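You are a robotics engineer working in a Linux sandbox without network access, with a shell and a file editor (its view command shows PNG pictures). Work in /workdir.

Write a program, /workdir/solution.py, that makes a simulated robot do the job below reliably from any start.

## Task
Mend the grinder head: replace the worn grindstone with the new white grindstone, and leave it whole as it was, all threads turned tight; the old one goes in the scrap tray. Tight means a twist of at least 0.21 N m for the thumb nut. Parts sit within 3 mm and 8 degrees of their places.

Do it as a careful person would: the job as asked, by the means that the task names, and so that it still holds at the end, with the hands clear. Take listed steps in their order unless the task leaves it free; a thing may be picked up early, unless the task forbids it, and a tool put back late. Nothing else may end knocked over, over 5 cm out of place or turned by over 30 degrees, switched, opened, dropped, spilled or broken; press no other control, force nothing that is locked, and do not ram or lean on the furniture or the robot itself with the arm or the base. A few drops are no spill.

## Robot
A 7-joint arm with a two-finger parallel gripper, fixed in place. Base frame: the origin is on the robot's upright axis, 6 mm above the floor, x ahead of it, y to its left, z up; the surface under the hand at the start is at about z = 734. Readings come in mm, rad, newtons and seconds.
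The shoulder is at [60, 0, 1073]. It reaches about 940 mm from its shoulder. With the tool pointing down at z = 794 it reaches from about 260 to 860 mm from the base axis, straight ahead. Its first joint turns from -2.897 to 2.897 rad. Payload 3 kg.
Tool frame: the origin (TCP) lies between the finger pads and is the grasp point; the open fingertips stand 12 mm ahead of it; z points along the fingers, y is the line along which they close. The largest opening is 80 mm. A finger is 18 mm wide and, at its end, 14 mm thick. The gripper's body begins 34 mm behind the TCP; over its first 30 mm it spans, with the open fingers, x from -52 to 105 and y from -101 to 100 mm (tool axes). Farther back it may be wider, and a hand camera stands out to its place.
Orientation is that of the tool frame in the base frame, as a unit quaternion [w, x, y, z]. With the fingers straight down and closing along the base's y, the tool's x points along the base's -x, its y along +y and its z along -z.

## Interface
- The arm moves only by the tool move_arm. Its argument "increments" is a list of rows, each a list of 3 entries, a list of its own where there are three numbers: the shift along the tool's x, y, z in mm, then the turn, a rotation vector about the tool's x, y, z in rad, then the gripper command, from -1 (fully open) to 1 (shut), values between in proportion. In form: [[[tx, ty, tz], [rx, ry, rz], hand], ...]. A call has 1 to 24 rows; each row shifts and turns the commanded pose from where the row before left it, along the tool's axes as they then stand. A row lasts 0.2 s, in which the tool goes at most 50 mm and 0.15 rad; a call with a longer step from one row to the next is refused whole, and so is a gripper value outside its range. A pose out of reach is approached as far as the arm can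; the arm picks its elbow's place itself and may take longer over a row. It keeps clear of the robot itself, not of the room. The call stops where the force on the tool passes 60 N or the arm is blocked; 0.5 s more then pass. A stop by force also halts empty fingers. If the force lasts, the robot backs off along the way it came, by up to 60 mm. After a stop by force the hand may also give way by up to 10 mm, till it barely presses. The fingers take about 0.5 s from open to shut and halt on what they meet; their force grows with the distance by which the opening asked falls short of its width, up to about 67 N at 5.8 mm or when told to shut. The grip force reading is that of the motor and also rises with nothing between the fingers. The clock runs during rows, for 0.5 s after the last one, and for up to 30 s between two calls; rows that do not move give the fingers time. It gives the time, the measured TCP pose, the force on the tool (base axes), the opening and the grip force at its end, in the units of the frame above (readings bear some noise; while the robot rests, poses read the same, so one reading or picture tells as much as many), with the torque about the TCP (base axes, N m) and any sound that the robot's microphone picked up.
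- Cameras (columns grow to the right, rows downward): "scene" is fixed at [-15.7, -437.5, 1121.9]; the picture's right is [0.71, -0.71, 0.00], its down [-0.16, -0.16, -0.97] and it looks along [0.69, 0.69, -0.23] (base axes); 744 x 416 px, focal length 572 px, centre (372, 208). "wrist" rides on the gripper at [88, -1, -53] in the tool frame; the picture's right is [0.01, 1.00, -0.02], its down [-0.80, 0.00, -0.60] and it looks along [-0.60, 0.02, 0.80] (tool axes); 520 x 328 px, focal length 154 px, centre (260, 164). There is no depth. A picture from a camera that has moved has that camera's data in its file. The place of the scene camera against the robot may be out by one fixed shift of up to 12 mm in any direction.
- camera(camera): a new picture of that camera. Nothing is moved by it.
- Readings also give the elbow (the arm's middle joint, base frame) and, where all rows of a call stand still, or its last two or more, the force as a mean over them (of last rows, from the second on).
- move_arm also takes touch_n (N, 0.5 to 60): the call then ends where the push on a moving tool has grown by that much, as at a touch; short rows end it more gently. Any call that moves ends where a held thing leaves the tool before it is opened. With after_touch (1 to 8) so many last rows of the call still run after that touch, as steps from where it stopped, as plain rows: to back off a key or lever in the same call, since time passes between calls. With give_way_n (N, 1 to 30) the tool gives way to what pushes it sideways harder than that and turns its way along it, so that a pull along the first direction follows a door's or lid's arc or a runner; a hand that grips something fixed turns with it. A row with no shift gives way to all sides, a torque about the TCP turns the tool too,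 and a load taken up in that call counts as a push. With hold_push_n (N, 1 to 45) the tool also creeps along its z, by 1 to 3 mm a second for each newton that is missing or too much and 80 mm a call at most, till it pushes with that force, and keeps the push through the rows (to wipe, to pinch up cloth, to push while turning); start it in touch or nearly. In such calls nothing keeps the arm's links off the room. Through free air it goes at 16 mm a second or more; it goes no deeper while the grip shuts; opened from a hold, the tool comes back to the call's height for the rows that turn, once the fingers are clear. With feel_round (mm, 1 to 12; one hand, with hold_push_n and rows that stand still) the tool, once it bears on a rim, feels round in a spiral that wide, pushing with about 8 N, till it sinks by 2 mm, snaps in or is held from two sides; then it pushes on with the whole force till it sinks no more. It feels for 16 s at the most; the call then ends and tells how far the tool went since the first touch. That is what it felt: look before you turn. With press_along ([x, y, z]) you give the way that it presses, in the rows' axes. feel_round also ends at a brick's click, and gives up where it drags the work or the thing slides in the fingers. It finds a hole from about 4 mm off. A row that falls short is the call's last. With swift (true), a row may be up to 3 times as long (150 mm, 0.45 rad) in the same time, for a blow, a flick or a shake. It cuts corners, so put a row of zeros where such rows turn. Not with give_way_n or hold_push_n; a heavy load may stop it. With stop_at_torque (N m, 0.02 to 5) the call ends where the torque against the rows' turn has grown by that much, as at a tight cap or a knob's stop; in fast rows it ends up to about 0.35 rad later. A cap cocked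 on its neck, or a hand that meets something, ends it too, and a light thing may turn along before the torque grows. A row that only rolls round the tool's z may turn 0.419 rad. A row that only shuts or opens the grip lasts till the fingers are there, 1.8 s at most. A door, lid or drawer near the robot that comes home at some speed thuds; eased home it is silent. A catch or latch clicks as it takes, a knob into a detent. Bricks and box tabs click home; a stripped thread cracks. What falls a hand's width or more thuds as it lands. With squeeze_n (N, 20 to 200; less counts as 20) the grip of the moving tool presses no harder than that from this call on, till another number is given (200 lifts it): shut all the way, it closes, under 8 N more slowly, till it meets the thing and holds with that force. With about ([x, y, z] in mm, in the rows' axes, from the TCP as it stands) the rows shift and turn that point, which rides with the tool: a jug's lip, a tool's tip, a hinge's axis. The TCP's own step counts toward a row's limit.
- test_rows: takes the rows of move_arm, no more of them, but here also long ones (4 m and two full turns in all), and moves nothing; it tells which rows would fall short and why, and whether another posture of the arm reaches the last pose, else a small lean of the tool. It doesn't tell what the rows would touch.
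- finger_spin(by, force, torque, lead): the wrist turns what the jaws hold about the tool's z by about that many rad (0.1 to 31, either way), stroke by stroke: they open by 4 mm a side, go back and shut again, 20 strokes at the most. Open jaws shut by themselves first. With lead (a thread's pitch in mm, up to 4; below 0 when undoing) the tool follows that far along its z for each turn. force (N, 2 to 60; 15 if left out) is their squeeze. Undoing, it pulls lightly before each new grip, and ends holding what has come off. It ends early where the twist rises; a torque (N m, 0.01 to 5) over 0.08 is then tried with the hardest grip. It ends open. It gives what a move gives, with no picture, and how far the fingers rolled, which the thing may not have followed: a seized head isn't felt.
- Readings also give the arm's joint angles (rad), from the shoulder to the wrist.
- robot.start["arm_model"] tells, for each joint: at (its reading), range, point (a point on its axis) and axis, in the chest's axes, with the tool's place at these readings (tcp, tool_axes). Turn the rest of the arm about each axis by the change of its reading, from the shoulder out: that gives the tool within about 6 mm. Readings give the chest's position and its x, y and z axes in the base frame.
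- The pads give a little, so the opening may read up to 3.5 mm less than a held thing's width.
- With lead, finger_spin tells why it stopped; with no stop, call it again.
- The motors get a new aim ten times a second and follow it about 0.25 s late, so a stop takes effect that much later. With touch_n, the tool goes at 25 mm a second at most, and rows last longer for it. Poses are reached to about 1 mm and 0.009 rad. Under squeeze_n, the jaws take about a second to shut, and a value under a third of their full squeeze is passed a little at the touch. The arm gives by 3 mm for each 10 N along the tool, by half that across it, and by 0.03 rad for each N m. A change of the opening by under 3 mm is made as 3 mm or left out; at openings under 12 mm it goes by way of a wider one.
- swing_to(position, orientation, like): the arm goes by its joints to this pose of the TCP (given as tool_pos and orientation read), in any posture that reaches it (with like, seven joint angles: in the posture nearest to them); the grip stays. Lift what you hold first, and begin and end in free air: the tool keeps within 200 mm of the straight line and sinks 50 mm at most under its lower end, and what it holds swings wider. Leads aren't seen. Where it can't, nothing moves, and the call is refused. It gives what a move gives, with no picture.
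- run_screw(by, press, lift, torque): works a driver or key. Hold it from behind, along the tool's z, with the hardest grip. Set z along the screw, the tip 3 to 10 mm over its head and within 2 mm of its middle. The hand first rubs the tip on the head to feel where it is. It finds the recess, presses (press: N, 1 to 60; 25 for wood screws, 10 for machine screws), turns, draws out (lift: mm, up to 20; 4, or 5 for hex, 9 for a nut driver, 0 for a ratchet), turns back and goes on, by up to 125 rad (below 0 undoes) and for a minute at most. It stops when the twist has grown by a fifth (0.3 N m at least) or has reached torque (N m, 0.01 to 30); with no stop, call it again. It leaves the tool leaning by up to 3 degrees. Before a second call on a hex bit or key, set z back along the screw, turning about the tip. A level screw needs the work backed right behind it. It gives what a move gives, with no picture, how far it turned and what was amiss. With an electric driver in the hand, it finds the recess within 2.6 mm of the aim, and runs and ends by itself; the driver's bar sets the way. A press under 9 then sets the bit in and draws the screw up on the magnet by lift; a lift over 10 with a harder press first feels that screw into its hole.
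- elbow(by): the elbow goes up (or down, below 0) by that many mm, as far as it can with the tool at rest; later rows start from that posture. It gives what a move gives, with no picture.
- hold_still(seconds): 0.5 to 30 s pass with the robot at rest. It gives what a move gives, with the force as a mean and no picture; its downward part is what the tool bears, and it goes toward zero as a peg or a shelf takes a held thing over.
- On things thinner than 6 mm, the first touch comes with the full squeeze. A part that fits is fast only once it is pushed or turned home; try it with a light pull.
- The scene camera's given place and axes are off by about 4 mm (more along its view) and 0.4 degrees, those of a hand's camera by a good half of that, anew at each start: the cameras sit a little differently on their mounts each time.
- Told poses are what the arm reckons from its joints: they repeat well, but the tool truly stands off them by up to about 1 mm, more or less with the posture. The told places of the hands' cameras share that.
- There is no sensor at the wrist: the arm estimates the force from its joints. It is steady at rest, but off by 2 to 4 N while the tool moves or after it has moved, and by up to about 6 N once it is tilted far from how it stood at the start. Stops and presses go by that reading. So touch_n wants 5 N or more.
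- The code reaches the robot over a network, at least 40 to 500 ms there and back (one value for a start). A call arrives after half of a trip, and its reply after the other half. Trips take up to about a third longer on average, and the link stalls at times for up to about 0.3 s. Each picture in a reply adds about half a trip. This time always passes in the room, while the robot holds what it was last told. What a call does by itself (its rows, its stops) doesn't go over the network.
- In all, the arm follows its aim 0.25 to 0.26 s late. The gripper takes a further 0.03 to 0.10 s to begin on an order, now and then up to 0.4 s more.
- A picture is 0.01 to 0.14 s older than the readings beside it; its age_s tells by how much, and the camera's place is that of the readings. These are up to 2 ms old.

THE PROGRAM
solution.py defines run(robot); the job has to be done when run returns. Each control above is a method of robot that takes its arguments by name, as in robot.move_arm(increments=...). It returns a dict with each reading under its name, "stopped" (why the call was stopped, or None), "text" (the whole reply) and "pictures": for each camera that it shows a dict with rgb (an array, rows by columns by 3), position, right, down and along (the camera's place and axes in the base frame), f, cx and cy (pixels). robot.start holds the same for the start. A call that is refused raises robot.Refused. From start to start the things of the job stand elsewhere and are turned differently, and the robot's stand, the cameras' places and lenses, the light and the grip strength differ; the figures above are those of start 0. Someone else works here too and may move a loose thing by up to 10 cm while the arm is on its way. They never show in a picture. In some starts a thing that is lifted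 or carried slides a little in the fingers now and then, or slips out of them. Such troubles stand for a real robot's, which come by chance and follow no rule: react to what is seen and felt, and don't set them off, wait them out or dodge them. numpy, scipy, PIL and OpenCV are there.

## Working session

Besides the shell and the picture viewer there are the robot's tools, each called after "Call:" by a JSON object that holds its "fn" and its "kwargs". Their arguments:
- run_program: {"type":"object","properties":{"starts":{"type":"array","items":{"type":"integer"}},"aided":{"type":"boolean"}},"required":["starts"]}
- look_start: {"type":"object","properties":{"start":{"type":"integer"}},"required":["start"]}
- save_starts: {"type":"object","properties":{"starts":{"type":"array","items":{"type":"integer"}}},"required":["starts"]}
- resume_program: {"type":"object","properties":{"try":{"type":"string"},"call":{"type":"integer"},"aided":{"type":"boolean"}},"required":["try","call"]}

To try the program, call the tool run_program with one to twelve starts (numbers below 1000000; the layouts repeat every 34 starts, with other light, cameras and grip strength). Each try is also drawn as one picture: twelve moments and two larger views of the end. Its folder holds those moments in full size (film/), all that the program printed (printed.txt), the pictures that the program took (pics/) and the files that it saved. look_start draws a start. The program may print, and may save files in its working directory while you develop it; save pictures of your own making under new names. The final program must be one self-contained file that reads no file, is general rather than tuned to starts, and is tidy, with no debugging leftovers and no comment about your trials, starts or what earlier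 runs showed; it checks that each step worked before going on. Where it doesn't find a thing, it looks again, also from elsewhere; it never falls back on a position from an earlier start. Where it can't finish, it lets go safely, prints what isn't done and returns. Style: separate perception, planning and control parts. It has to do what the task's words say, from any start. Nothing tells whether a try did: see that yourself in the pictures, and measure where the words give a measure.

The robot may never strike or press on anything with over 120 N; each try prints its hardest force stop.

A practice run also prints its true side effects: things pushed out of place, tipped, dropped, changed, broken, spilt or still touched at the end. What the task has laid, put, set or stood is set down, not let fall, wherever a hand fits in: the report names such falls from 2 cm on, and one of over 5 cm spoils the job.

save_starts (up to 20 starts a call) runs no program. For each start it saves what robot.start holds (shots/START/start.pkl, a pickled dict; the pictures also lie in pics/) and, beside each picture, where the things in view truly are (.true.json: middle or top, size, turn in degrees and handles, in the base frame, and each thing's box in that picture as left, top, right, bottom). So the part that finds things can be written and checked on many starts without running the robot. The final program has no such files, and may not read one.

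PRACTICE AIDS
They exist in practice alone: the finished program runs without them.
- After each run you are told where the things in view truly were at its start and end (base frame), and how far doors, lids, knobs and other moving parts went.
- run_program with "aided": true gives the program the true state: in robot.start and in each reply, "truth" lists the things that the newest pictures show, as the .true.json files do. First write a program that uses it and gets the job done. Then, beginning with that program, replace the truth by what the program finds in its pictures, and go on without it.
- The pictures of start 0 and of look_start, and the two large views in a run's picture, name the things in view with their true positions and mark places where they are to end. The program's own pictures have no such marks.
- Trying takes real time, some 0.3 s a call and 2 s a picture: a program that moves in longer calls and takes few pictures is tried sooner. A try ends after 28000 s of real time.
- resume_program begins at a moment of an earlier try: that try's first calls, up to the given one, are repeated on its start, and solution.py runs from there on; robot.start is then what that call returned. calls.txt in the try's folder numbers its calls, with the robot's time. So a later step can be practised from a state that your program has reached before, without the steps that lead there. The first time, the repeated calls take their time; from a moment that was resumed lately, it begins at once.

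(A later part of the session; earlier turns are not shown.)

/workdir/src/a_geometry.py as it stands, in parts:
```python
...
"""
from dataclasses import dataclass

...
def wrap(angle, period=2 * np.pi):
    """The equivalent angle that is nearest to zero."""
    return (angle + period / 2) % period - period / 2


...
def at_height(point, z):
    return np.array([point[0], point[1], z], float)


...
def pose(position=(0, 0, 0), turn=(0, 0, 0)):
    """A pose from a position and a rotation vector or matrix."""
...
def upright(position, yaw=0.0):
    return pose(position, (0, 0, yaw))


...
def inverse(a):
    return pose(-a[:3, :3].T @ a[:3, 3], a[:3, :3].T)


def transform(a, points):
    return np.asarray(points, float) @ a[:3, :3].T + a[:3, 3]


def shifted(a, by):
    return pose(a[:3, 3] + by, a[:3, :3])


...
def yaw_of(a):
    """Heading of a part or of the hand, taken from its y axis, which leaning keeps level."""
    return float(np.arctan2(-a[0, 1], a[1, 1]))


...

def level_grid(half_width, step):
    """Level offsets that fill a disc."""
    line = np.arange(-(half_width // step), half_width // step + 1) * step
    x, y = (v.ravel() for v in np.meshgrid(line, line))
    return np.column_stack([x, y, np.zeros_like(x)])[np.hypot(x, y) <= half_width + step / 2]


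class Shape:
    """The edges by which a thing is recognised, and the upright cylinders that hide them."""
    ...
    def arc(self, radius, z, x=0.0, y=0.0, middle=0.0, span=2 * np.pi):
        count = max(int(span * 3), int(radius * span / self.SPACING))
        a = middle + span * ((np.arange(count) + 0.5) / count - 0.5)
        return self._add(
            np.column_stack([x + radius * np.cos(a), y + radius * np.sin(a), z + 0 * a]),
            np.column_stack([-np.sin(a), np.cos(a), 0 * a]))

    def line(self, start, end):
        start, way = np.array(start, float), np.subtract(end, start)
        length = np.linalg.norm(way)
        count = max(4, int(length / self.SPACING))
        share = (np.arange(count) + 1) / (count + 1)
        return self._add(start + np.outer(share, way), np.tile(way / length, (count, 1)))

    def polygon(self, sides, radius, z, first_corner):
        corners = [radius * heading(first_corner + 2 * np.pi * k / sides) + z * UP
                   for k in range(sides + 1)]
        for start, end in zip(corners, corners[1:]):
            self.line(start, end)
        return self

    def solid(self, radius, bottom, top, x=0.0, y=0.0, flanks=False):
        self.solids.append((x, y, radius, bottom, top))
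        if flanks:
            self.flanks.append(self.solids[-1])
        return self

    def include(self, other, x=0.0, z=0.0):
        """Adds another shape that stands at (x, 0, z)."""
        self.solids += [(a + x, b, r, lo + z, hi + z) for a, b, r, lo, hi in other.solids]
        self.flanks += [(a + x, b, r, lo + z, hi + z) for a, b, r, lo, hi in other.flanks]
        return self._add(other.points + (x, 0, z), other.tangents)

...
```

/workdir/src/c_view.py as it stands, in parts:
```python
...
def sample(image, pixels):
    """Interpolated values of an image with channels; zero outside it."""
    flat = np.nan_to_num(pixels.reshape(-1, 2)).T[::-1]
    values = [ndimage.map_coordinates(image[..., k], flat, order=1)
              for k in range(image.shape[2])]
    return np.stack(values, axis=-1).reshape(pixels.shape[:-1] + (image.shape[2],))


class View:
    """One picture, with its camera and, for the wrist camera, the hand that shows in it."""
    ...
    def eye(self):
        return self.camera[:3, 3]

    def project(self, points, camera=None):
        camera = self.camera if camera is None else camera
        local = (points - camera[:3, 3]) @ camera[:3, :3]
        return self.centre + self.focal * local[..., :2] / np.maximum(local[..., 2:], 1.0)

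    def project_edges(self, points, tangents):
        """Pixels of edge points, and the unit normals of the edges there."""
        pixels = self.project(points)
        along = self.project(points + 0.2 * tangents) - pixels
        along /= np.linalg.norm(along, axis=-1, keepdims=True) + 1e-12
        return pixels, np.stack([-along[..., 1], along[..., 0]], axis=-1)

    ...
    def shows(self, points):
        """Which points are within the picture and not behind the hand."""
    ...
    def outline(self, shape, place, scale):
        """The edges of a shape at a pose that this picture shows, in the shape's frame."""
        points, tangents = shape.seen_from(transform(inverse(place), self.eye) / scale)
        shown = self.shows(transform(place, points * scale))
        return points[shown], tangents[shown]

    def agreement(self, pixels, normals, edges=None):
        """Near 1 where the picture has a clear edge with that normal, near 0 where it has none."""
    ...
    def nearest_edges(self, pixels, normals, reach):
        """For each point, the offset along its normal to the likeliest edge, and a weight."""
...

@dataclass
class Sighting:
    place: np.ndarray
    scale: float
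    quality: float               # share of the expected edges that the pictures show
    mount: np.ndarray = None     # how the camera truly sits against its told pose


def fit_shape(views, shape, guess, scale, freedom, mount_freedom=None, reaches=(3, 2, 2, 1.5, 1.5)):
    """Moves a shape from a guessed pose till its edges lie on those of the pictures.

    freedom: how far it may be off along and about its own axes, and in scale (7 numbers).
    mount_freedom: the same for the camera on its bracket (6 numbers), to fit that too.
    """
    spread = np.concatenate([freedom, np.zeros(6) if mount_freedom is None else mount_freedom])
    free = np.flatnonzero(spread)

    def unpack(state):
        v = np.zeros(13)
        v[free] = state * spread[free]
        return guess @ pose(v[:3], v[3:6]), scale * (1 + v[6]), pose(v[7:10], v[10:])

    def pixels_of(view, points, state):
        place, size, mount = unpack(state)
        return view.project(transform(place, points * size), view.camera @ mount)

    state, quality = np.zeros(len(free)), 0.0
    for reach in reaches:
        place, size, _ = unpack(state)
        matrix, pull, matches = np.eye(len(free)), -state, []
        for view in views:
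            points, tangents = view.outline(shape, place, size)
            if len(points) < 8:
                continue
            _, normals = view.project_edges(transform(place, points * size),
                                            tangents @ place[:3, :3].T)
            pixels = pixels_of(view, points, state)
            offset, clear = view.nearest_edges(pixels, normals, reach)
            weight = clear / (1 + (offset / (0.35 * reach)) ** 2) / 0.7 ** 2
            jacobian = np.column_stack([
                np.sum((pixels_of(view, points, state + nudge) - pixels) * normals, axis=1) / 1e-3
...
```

View /workdir/pics/t.png

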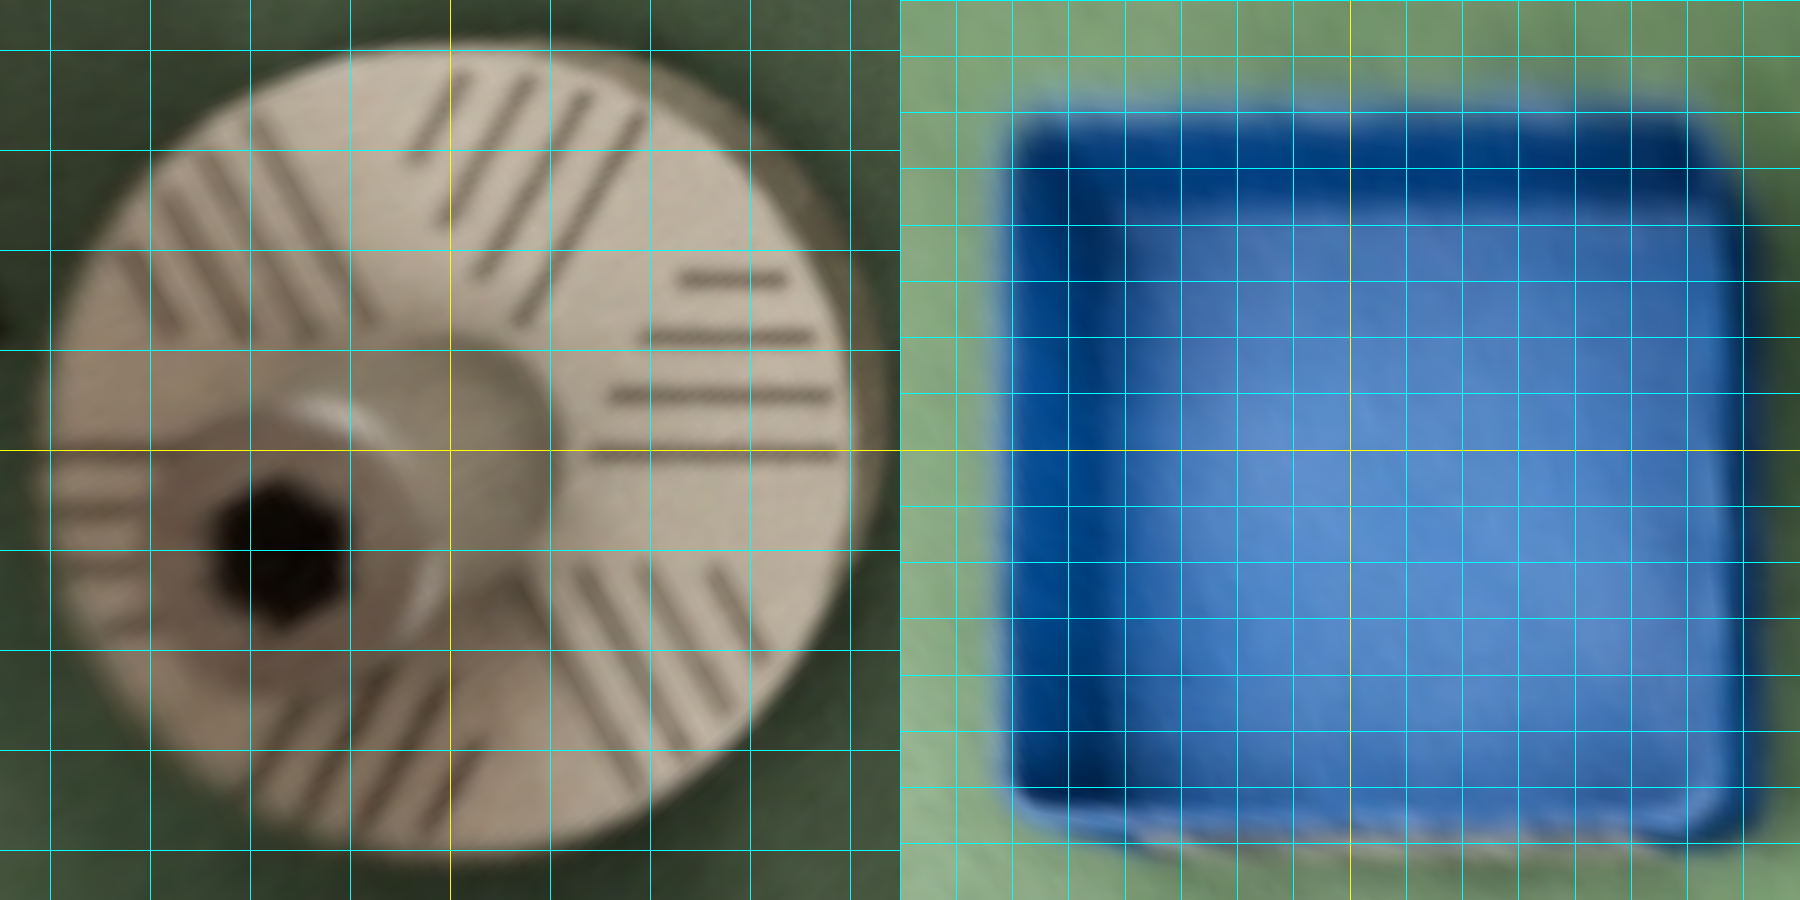

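```bash
cd /workdir && cat > src/b_parts.py <<'EOF'
# ======================================================================================
# The grinder's parts, at scale 1, with x along the line through the two studs
# ======================================================================================

STUD_OFFSET = 70.85
STUD_TOP = 100.6
SHAFT_TOP = 114.0
FLANGE_RADIUS = 51.6


def redness(rgb):
    return (rgb[..., 0] - rgb[..., 1:].max(-1)) / (rgb.sum(-1) + 30)


def red(rgb):
    return np.clip((redness(rgb) - 0.17) / 0.1, 0, 1)


def blue(rgb):
    return np.clip(((rgb[..., 2] - rgb[..., 0]) / (rgb.sum(-1) + 30) - 0.08) / 0.08, 0, 1)


def bright(rgb):
    return np.log(rgb.min(-1) + 10)


def dark(rgb):
    return -np.log(rgb.max(-1) + 10)


@dataclass(frozen=True)
class Patch:
    """A level ring on a thing that has more of some tint than a wider circle round it."""
    tint: object
    inner: float
    outer: float
    around: float
    z: float


@dataclass(frozen=True, eq=False)
class Kind:
    shape: Shape
    patch: Patch
    symmetry: int                # in so many ways round it looks and fits the same
    radius: float
    height: float
    seat: float = 0.0            # height of its foot over the table when it is mounted
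    entry: float = 0.0           # height of the shaft or studs that it slides over
    width: float = 0.0           # where it is gripped
    grip: tuple = (0.0, 0.0)     # TCP over its foot: a height that scales, and a fixed offset


def flange_shape(top):
    """The round flange with two pierced ears that the cover and the plate share."""
    shape, ear, neck = Shape(), 11.2, 10.2
    a, b = np.arcsin(neck / FLANGE_RADIUS), np.arcsin(neck / ear)
    for side in (-1, 1):
        x = side * STUD_OFFSET
        shape.arc(FLANGE_RADIUS, top, middle=side * np.pi / 2, span=np.pi - 2 * a)
        shape.arc(ear, top, x, middle=np.pi * (side < 0), span=2 * np.pi - 2 * b)
        shape.arc(3.8, top, x)
        for y in (-neck, neck):
            shape.line((side * FLANGE_RADIUS * np.cos(a), y, top),
                       (x - side * ear * np.cos(b), y, top))
        shape.solid(ear, top - 7, top, x).solid(neck, top - 7, top, side * 56)
    return shape.solid(FLANGE_RADIUS, top - 7, top)


def stone_shape(furrows=()):
    shape = Shape().arc(40.5, 11.3).arc(11.9, 28.8).polygon(6, 6.6, 28.8, np.pi / 2)
    for sector in range(6):
        turn = upright((0, 0, 11.3), sector * np.pi / 3)
        for y, start, end in furrows:
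            for bank in (y - 0.8, y + 0.8):
                shape.line(*transform(turn, [(start, bank, 0), (end, bank, 0)]), spacing=5)
    return shape.solid(40.5, 0, 11.3).solid(11.9, 11.3, 28.8)


def body_shape():
    """What stays bolted to the table: foot plate, bowl, spout, lugs, studs and shaft."""
    shape = Shape()
    corners = [(95.3 * x, 61.3 * y, 6.7) for x, y in ((1, 1), (-1, 1), (-1, -1), (1, -1))]
    for k in range(4):
        shape.line(corners[k - 1], corners[k])
    shape.solid(40, 0, 44).solid(FLANGE_RADIUS, 44, 70.7).solid(6, 70.7, SHAFT_TOP)
    shape.solid(9, 28, 66, y=-80).solid(9, 48, 66, y=-62)
    for side in (-1, 1):
        shape.solid(14, 56, 70.7, side * 72).solid(12, 56, 70.7, side * 56)
        shape.solid(3.7, 70.7, STUD_TOP, side * STUD_OFFSET)
    return shape


COVER = Kind(
    flange_shape(7.3).arc(28.2, 49.7).arc(24.7, 49.7).solid(28.2, 7.3, 49.7, flanks=True),
    Patch(red, 30, 46, 90, 7.3), symmetry=2, radius=82, height=49.7,
    seat=78.4, entry=SHAFT_TOP + 3, width=56.3, grip=(49.7, -14))
PLATE = Kind(
    flange_shape(12.7).arc(24.3, 30).arc(17.6, 30).solid(24.3, 12.7, 30),
    Patch(dark, 0, 14, 21, 30), symmetry=2, radius=82, height=30,
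    seat=65.7, entry=SHAFT_TOP + 3, width=47.6, grip=(12.7, 14))
AUGER = Kind(
    Shape().polygon(6, 6.6, 34.4, np.pi / 2).arc(10.8, 34.4).arc(10.8, 0)
    .solid(10.8, 0, 34.4).solid(13, 6, 30),
    Patch(dark, 0, 4.5, 8.7, 34.4), symmetry=6, radius=14, height=34.4,
    seat=82.3, entry=SHAFT_TOP, width=28.3, grip=(34.4, -9))
WHITE_STONE = Kind(
    stone_shape([(0, 14, 38.6), (5.8, 15.7, 38.2), (11.6, 19, 36.5), (17.4, 22.7, 33.9)]),
    Patch(bright, 20, 36, 56, 11.3), symmetry=6, radius=40.5, height=28.8,
    seat=53.7, entry=SHAFT_TOP, width=24.1, grip=(60.3, -32))
WORN_STONE = replace(WHITE_STONE, shape=stone_shape(), patch=Patch(dark, 0, 4.5, 9.3, 28.8))
NUT = Kind(
    Shape().polygon(8, 14.5, 21.2, 0).polygon(8, 14.5, 7, 0).arc(3.3, 21.2).solid(13.8, 7, 21.2),
    Patch(dark, 0, 12, 28, 17), symmetry=8, radius=15, height=21.2,
    seat=85.7, entry=STUD_TOP, width=28.8, grip=(21.2, -6))
TRAY = Kind(
    Shape().polygon(4, 91, 30, np.pi / 4), Patch(blue, 20, 56, 100, 18),
    symmetry=4, radius=92, height=32)

BODY = body_shape()
HEAD = Kind(
    body_shape().include(COVER.shape, z=COVER.seat)
    .solid(15, 86, 110, STUD_OFFSET).solid(15, 86, 110, -STUD_OFFSET),
    Patch(red, 30, 46, 135, COVER.seat + 7), symmetry=1, radius=100,
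    height=COVER.seat + COVER.height)


EOF
python3 - <<'EOF'
import re
p='/workdir/src/a_geometry.py'; s=open(p).read()
s=s.replace("from dataclasses import dataclass","from dataclasses import dataclass, replace")
s=s.replace("def line(self, start, end):","def line(self, start, end, spacing=SPACING):").replace("int(length / self.SPACING)","int(length / spacing)")
open(p,'w').write(s)
p='/workdir/src/c_view.py'; s=open(p).read()
s=s[:s.index("@dataclass\nclass Sighting")]
s+='''@dataclass
class Sighting:
    place: np.ndarray
    scale: float
    quality: float               # share of the expected edges that the pictures show
    mount: np.ndarray = None     # how the camera truly sits against its assumed pose


def fit_shape(views, shape, guess, scale, freedom, frame=None, scale_freedom=0.0,
              mount_freedom=(0,) * 6, reaches=(3, 2.5, 2, 2, 1.5, 1.5)):
    """Moves a shape from a guessed pose till its edges lie on those of the pictures.

    freedom tells how far it may be off along and about the axes of frame (or its own);
    mount_freedom tells the same for the camera on its bracket.
    """
    frame = guess if frame is None else frame
    within = inverse(frame) @ guess
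    spread = np.concatenate([freedom, [scale_freedom], mount_freedom])
    free = np.flatnonzero(spread)

    def unpack(state):
        v = np.zeros(len(spread))
        v[free] = state * spread[free]
        return frame @ pose(v[:3], v[3:6]) @ within, scale * (1 + v[6]), pose(v[7:10], v[10:])

    state, quality = np.zeros(len(free)), 0.0
    for reach in reaches:
        trials = [unpack(state + nudge) for nudge in [0, *(1e-3 * np.eye(len(free)))]]
        place, size, _ = trials[0]
        matrix, pull, matches = np.eye(len(free)), -state, []
        for view in views:
            points, tangents = view.outline(shape, place, size)
            if len(points) < 8:
                continue
            _, normals = view.project_edges(transform(place, points * size),
                                            tangents @ place[:3, :3].T)
            pixels, *nudged = [view.project(transform(p, points * s), view.camera @ mount)
                               for p, s, mount in trials]
            jacobian = np.sum((nudged - pixels) * normals, axis=2).T / 1e-3
            offset, clear = view.nearest_edges(pixels, normals, reach)
            weight = 2 * clear / (1 + (offset / (0.35 * reach)) ** 2)
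            matrix = matrix + jacobian.T @ (weight[:, None] * jacobian)
            pull = pull + jacobian.T @ (weight * offset)
            matches.append(clear * np.exp(-offset ** 2))
        if not matches:
            return Sighting(guess, scale, 0.0)
        state = state + np.linalg.solve(matrix, pull)
        quality = float(np.concatenate(matches).mean())
    place, size, mount = unpack(state)
    return Sighting(place, size, quality, mount)


def best_place(view, shape, scale, places, shifts, step):
    """Of all these places, each with all these shifts, the one whose edges the view shows best."""
    blur = max(0.7, 0.5 * step / view.pixel_size(places[0][:3, 3]))
    edges = cv2.GaussianBlur(view.edges, (0, 0), blur)
    best_score, best = -np.inf, places[0]
    for place in places:
        points, tangents = view.outline(shape, place, scale)
        if len(points) < 8:
            continue
        points = transform(place, points * scale)
        _, normals = view.project_edges(points, tangents @ place[:3, :3].T)
        scores = view.agreement(view.project(points + shifts[:, None]), normals, edges).mean(1)
        if scores.max() > best_score:
            best_score, best = scores.max(), shifted(place, shifts[scores.argmax()])
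    return best


def tint_contrast(view, tint, inside, outside, spots):
    """For each spot, how much more of a tint the inside points show than the outside ones."""
    tinted = tint(view.colour)[..., None]
    means = []
    for offsets in (inside, outside):
        points = spots[:, None] + offsets
        shown = view.shows(points)
        total = np.sum(sample(tinted, view.project(points))[..., 0] * shown, axis=1)
        means.append(np.where(shown.mean(1) > 0.4, total / np.maximum(shown.sum(1), 1), np.nan))
    return means[0] - means[1]


def likely_spots(view, kind, scale, near, radius):
    """The few spots round a point where a thing's patch of colour seems to be."""
    patch = kind.patch
    inside = np.vstack([circle(r, patch.z, 12) for r in np.linspace(patch.inner, patch.outer, 3)])
    spots = near + level_grid(radius, max(patch.outer / 8, radius / 90, 1.5))
    contrast = np.nan_to_num(tint_contrast(
        view, patch.tint, inside * scale, circle(patch.around, patch.z, 20) * scale, spots))
    found = []
    while len(found) < 6 and contrast.max() > 0.25:
        found.append(spots[contrast.argmax()])
        contrast[np.linalg.norm(spots - found[-1], axis=1) < max(patch.around, 25)] = 0
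    return found


def sightings(view, kind, scale, near, radius, yaws=None):
    """Fits of a thing that stands upright round a point, the best first."""
    found = []
    for spot in likely_spots(view, kind, scale, near, radius):
        step = max(view.pixel_size(spot), kind.radius / 35)
        low, high = (0, 2 * np.pi / kind.symmetry) if yaws is None else yaws
        turns = [upright(spot, yaw) for yaw in np.arange(low, high, 1.5 * step / kind.radius)]
        shifts = level_grid(0.35 * kind.patch.outer + 2 * step, step)
        guess = best_place(view, kind.shape, scale, turns, shifts, step)
        found.append(fit_shape([view], kind.shape, guess, scale, (4, 4, 0, 0, 0, 0.1),
                               scale_freedom=0.04 * (kind in (TRAY, HEAD))))
    return sorted(found, key=lambda sighting: -sighting.quality)


def head_spots(views, shoulder, table_z):
    """Spots within the arm's reach that look like the red head from afar, the best first."""
    spots = at_height(shoulder, table_z) + level_grid(950, 10)
    spots = spots[np.linalg.norm(spots[:, :2] - shoulder[:2], axis=1) > 300]
    inside = np.vstack([circle(58, 7, 10), circle(40, 86, 10), circle(22, 105, 5),
                        circle(22, 122, 5)])
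    outside = np.vstack([circle(135, 0, 16), circle(110, 70, 8), circle(80, 130, 8)])
    contrasts = np.array([tint_contrast(view, red, inside, outside, spots) for view in views])
    contrast = np.nansum(contrasts, axis=0) / (np.isfinite(contrasts).sum(0) + 0.5)
    found = []
    while len(found) < 3 and contrast.max() > 0.2:
        found.append(spots[contrast.argmax()])
        contrast[np.linalg.norm(spots - found[-1], axis=1) < 200] = 0
    return found


'''
s=s.replace('''    def project(self, points, camera=None):''','''    def pixel_size(self, point):
        return max(1.0, (point - self.eye) @ self.camera[:3, 2]) / self.focal

    def project(self, points, camera=None):''')
open(p,'w').write(s)
p='/workdir/src/a_geometry.py'; s=open(p).read()
s=s.replace('''def level_grid(''','''def circle(radius, z, count):
    a = 2 * np.pi * np.arange(count) / count
    return np.column_stack([radius * np.cos(a), radius * np.sin(a), np.full(count, z)])


def level_grid(''')
open(p,'w').write(s)
EOF
cat > dev/tl.py <<'EOF'
import pickle,glob,sys,json,time
for _f in ('a_geometry','b_parts','c_view'): exec(open(f'/workdir/src/{_f}.py').read())
from PIL import Image, ImageDraw
def load(f,mount=None):
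    d=pickle.load(open(f,'rb')); v=View(d['pic'],d['tool'] if 'tool' in d else pose(d['p'],d['R']),d['gap'],d.get('mount') if mount is None else mount); v.rgb=d['pic']['rgb']; v.truth=d.get('truth'); v.name=f; v.d=d; return v
def draw(v,items,size=500,pad=12):
    px=np.vstack([v.project(transform(p,v.outline(s,p,k)[0]*k)) for s,p,k in items])
    if not len(px): return Image.fromarray(v.rgb).resize((size,size))
    lo=np.floor(px.min(0)-pad).astype(int); hi=px.max(0)+pad; w=int(max(hi-lo)); z=size/w
    im=Image.fromarray(v.rgb).crop((lo[0],lo[1],lo[0]+w,lo[1]+w)).resize((size,size),Image.BICUBIC); d=ImageDraw.Draw(im)
    for q in (px+0.5-lo)*z: d.ellipse([q[0]-1,q[1]-1,q[0]+.5,q[1]+.5],fill=(0,255,255))
    d.text((3,3),getattr(v,'name','')[-30:],fill=(255,255,0))
    return im
def sheet(ims,out='pics/t.png',cols=3):
    w,h=ims[0].size; W=Image.new('RGB',(w*cols,h*((len(ims)+cols-1)//cols)))
    for k,i in enumerate(ims): W.paste(i,((k%cols)*w,(k//cols)*h))
    W.save(out)
def shot(s):
    d=pickle.load(open(f'/workdir/shots/{s}/start.pkl','rb')); T={}
    for c in('scene','wrist'):
        j=json.load(open(f'/workdir/shots/{s}/pics/000_{c}.true.json'))
        for t in (j if isinstance(j,list) else j.get('things')): T[t['name']]=t
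    return d,T
EOF
cat > dev/t1.py <<'EOF'
exec(open('dev/tl.py').read())
for s in range(34):
    d,T=shot(s); q=d['orientation']
    tool=pose(d['tool_pos'],Rotation.from_quat([*q[1:],q[0]]).as_matrix())
    t=time.time()
    vs=[View(d['pictures']['scene']),View(d['pictures']['wrist'],tool)]
    f=head_spots(vs,np.array([60,0,1073.]),734)
    c=np.array(T['throat cover']['centre'])
    print(s,[np.round(x-c)[:2].tolist() for x in f],round(time.time()-t,1))
print(T['throat cover'])
EOF
python3 dev/t1.py
```

```text
0 [[-4.0, 0.0], [186.0, 160.0], [166.0, -160.0]] 1.2
1 [[-4.0, -8.0], [136.0, -228.0]] 1.1
2 [[2.0, -10.0]] 1.1
3 [[1.0, 5.0]] 1.1
4 [[3.0, -8.0]] 1.1
5 [[1.0, -9.0]] 1.1
6 [[1.0, 2.0]] 1.1
7 [[-8.0, -6.0], [132.0, 184.0]] 1.1
8 [[15.0, 50.0]] 1.1
9 [[-2.0, -11.0]] 1.1
10 [[16.0, 6.0], [256.0, 86.0]] 1.1
11 [[19.0, 10.0]] 1.1
12 [[1.0, 4.0]] 1.1
13 [[10.0, -1.0]] 1.1
14 [[22.0, 18.0], [-248.0, -2.0]] 1.1
15 [[5.0, 11.0], [295.0, -19.0]] 1.1
16 [[3.0, -5.0], [-287.0, -5.0], [273.0, -5.0]] 1.1
17 [[11.0, 4.0]] 1.1
18 [[0.0, 16.0], [-20.0, 246.0], [230.0, 66.0]] 1.1
19 [[1.0, -4.0]] 1.1
20 [[26.0, 2.0]] 1.1
21 [[-13.0, -8.0]] 1.1
22 [[11.0, 10.0]] 1.1
23 [[8.0, 12.0], [258.0, -48.0]] 1.1
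24 [[-19.0, 0.0], [201.0, 100.0], [-229.0, -80.0]] 1.1
25 [[0.0, 5.0]] 1.1
26 [[-5.0, -11.0]] 1.1
27 [[3.0, -3.0], [123.0, 267.0]] 1.1
28 [[-5.0, -12.0], [-255.0, 18.0]] 1.1
29 [[-11.0, 3.0]] 1.1
30 [[-1.0, -14.0]] 1.1
31 [[-41.0, 1.0], [-231.0, 71.0]] 1.1
32 [[16.0, 2.0]] 1.1
33 [[-2.0, 37.0], [248.0, 57.0]] 1.1
{'name': 'throat cover', 'centre': [372.0, 653.0, 850.0], 'size': [171.0, 108.0, 52.0], 'yaw': -39.0, 'tilt': 0, 'foot_top_z': [824.0, 875.0], 'box': [290, 228, 322, 257]}
```

```bash
cd /workdir && cat > dev/t2.py <<'EOF'
exec(open('dev/tl.py').read())
np.set_printoptions(suppress=True,precision=2,linewidth=200)
ims=[]
def err(r,t,per=360): return np.round(r.place[:2,3]-t['centre'][:2],1),round(float(wrap(np.degrees(yaw_of(r.place))-t['yaw'],per)),1),round(r.scale,3),'q',round(r.quality,2)
for s in (2,5,7,9,13,16):
    V={t:load(f'runs/013_start{s}/{t}.pkl') for t in('v0','v1','v2','v3','v4','v5','w0')}
    T=shot(s)[1]
    for v in V.values(): T.update({t['name']:t for t in v.truth})
    c=np.array(T['throat cover']['centre']); az=np.arctan2(c[1],c[0]-60); tz=T['white grindstone']['foot_top_z'][0]
    t=time.time()
    h=sightings(V['v0'],HEAD,1,at_height(c,734)+(30,20,0),130,(az-np.pi,az))
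    print(s,'true scale',round(T['throat cover']['size'][0]/164,3),tz,'\n  v0',*err(h[0],T['throat cover']),[round(x.quality,2) for x in h],round(time.time()-t,1))
    h=sightings(V['v1'],HEAD,1,h[0].place[:3,3],40,(az-np.pi,az))
    print('  v1',*err(h[0],T['throat cover']))
    h=fit_shape([V['v0'],V['v1']],HEAD.shape,h[0].place,h[0].scale,(8,8,10,0,0,.05),scale_freedom=.04,reaches=(4,4,3,3,2,2,1.5))
    print('  v01',*err(h,T['throat cover']),h.place[2,3].round(1))
    h=fit_shape([V[k] for k in('v0','v1','v2','v3','v4')],HEAD.shape,h.place,h.scale,(5,5,8,0,0,.05),scale_freedom=.04,mount_freedom=(2,2,2,.005,.005,.005),reaches=(6,5,4,4,3,3,2,2,1.5,1.5))
    print('  all',*err(h,T['throat cover']),h.place[2,3].round(1),h.mount[:3,3],Rotation.from_matrix(h.mount[:3,:3]).as_rotvec()*1e3)
    top=V['v5'].tool[2,3]-12.2
    print('   top by vision',(h.place[2,3]+HEAD.height*h.scale).round(1),'touch',top.round(1))
    for v in V.values(): v.camera=v.told@h.mount
    for k in ('v1','v2','v3','v4','v5'):
        r=fit_shape([V[k]],HEAD.shape,h.place,h.scale,(3,3,0,0,0,.05)); print('    ',k,(r.place-h.place)[:2,3],round(r.quality,2),end='')
    print()
    for k,kind,n,rad,per in (('v0',WHITE_STONE,'white grindstone',450,60),('w0',WHITE_STONE,'white grindstone',450,60),('v0',TRAY,'scrap tray',450,90),('v1',TRAY,'scrap tray',450,90)):
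        t=time.time(); r=sightings(V[k],kind,h.scale,h.place[:3,3],rad)
        print('  ',k,n,*(err(r[0],T[n],per) if r else ()),[round(x.quality,2) for x in r],round(time.time()-t,1),T[n]['size'][0])
        if r: ims.append(draw(V[k],[(kind.shape,r[0].place,r[0].scale)],300))
    ims.append(draw(V['v2'],[(HEAD.shape,h.place,h.scale)],300));ims.append(draw(V['v0'],[(HEAD.shape,h.place,h.scale)],300))
sheet(ims,cols=6)
EOF
python3 dev/t2.py
```

```text
2 true scale 1.006 730.0 
  v0 [-6.3 -6.7] -0.8 0.975 q 0.64 [0.64] 0.3
  v1 [-3.9 -3.3] -0.1 0.979 q 0.6
  v01 [-1.2  0.4] -0.5 1.011 q 0.61 722.8
  all [-0.3 -0.1] -0.1 1.0 q 0.62 727.8 [-1.18 -0.63  0.41] [-9.01 -0.77  0.19]
   top by vision 855.9 touch 859.3
     v1 [ 0.03 -0.09] 0.61     v2 [0.44 0.02] 0.63     v3 [-0.04  0.11] 0.69     v4 [-0.46 -0.47] 0.63     v5 [-0.47 -0.27] 0.58
   v0 white grindstone [1.2 0.7] 23.1 1.0 q 0.39 [0.39, 0.18, 0.15, 0.12, 0.11, 0.1] 1.1 81.0
   w0 white grindstone [  9.9 572.1] 4.9 1.0 q 0.22 [0.22, 0.2, 0.19, 0.19, 0.15, 0.11] 1.1 81.0
   v0 scrap tray [ 2.4 -3.6] 0.3 0.998 q 0.8 [0.8] 0.5 131.0
   v1 scrap tray [ 3.  -3.5] 0.5 0.993 q 0.8 [0.8] 0.6 131.0
5 true scale 1.018 738.0 
  v0 [-1.7 -4.6] -1.4 1.007 q 0.61 [0.61] 0.4
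  v1 [-0.5 -2.4] -0.9 1.012 q 0.61
  v01 [ 0.7 -0. ] -1.0 1.031 q 0.6 727.1
  all [-0.1 -0.9] -0.5 1.027 q 0.63 731.1 [ 0.89 -1.68 -1.11] [-6.96 -2.18  0.71]
   top by vision 862.7 touch 868.1
     v1 [-0.26 -0.26] 0.62     v2 [ 0.38 -0.06] 0.63     v3 [0.03 0.1 ] 0.7     v4 [-0.11  0.12] 0.63     v5 [0.33 0.3 ] 0.61
   v0 white grindstone [ 2.2 -1. ] 23.4 1.027 q 0.46 [0.46, 0.19, 0.19, 0.16, 0.12, 0.05] 1.0 81.0
   w0 white grindstone [-0.6 -0.8] 0.4 1.027 q 0.77 [0.77, 0.33, 0.23, 0.21, 0.15, 0.14] 1.4 81.0
   v0 scrap tray [-0.1 -2.9] -0.4 1.039 q 0.81 [0.81] 0.5 136.0
   v1 scrap tray [-0.8 -3.5] 0.4 1.041 q 0.74 [0.74] 0.5 136.0
7 true scale 1.043 735.0 
  v0 [-2.7 -2.2] -0.5 1.032 q 0.66 [0.66] 0.5
  v1 [-1.9 -1.1] -0.5 1.033 q 0.69
  v01 [-1.4  0.1] -0.5 1.045 q 0.67 730.5
  all [-0.7 -0.2] 0.0 1.04 q 0.67 733.8 [ 0.17  0.29 -0.23] [-3.36 -3.44 -3.74]
   top by vision 867.1 touch 867.8
     v1 [-0.13 -0.07] 0.7     v2 [0.22 0.11] 0.66     v3 [-0.14  0.13] 0.68     v4 [ 0.01 -0.12] 0.71     v5 [-0.12 -0.31] 0.69
   v0 white grindstone [-1.4  0.2] 29.8 1.04 q 0.47 [0.47, 0.24, 0.24, 0.23, 0.17, 0.13] 1.1 83.0
   w0 white grindstone [-1.1 -0.3] -0.1 1.04 q 0.85 [0.85, 0.23, 0.17, 0.17, 0.14, 0.14] 1.3 83.0
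   v0 scrap tray [-15.7   8. ] 0.6 0.984 q 0.61 [0.61] 0.5 122.0
   v1 scrap tray [-19.4  -1.2] -0.7 1.066 q 0.62 [0.62] 0.5 122.0
9 true scale 1.049 749.0 
  v0 [4.5 2.4] -1.4 1.062 q 0.63 [0.63] 0.4
  v1 [7.1 7. ] -7.9 1.028 q 0.32
  v01 [11.9  8.8] -7.0 1.079 q 0.4 722.9
  all [11.4  8.2] -7.5 1.086 q 0.26 722.9 [-1.08 -0.08 -0.18] [0.11 3.82 9.47]
   top by vision 862.0 touch 882.4
     v1 [0.64 0.13] 0.3     v2 [0.04 0.57] 0.11     v3 [ 0.25 -0.32] 0.12     v4 [ 0.01 -0.16] 0.22     v5 [0.02 0.12] 0.16
   v0 white grindstone [18.6 -2.8] 4.9 1.086 q 0.43 [0.43, 0.2, 0.16, 0.15, 0.12, 0.1] 1.1 84.0
   w0 white grindstone [9.4 5.9] -1.2 1.086 q 0.37 [0.37, 0.19, 0.18, 0.16, 0.16, 0.09] 1.3 84.0
   v0 scrap tray [ 5.3 16.4] -0.8 1.065 q 0.79 [0.79, 0.21] 0.5 133.0
   v1 scrap tray [ 1.7 17.3] 0.2 1.092 q 0.79 [0.79] 0.5 133.0
13 true scale 1.012 746.0 
  v0 [2.4 4.6] -1.8 1.04 q 0.66 [0.66] 0.3
  v1 [1.  2.9] -0.8 1.05 q 0.65
  v01 [-0.2  1.5] -1.0 1.032 q 0.65 738.8
  all [-0.3 -0.2] -0.7 1.019 q 0.68 743.9 [-0.55  0.23  0.49] [-2.17 -1.44  3.05]
   top by vision 874.5 touch 875.0
     v1 [0.12 0.39] 0.65     v2 [-0.04 -0.05] 0.69     v3 [ 0.13 -0.17] 0.78     v4 [0.04 0.02] 0.72     v5 [-0.03  0.34] 0.7
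   v0 white grindstone [ 0.3 -0.8] -27.3 1.019 q 0.51 [0.51, 0.25, 0.18, 0.14, 0.13, 0.13] 1.0 81.0
   w0 white grindstone [-0.3 -0.1] -0.0 1.019 q 0.84 [0.84, 0.25, 0.21, 0.2, 0.2, 0.14] 1.3 81.0
   v0 scrap tray [ 2.2 -1.2] 0.5 1.012 q 0.59 [0.59] 0.5 126.0
   v1 scrap tray [-4.5  0.2] -0.2 0.979 q 0.91 [0.91] 0.5 126.0
16 true scale 1.0 731.0 
  v0 [-5.6 -2.5] -1.1 0.977 q 0.65 [0.65] 0.4
  v1 [-3.  -1.1] -0.1 0.971 q 0.64
  v01 [-1.1  1.7] -0.4 0.997 q 0.64 726.0
  all [ 0.3 -1.1] -0.4 1.002 q 0.67 725.7 [-1.65 -1.13 -1.26] [ 0.28 -4.76  3.08]
   top by vision 854.1 touch 858.6
     v1 [-0.21 -0.23] 0.64     v2 [ 0.04 -0.11] 0.66     v3 [0.09 0.01] 0.73     v4 [0.01 0.26] 0.68     v5 [0.39 0.71] 0.67
   v0 white grindstone [ 0.3 -0.9] 23.4 1.002 q 0.48 [0.48, 0.2, 0.16, 0.15, 0.11, 0.1] 1.0 80.0
   w0 white grindstone [129.8 393.1] -1.8 1.002 q 0.26 [0.26, 0.25, 0.22, 0.15, 0.14, 0.1] 1.0 80.0
   v0 scrap tray [1.1 2.6] -0.3 0.954 q 0.78 [0.78] 0.5 123.0
   v1 scrap tray [-0.5  1.8] -0.3 0.957 q 0.76 [0.76] 0.5 123.0
```

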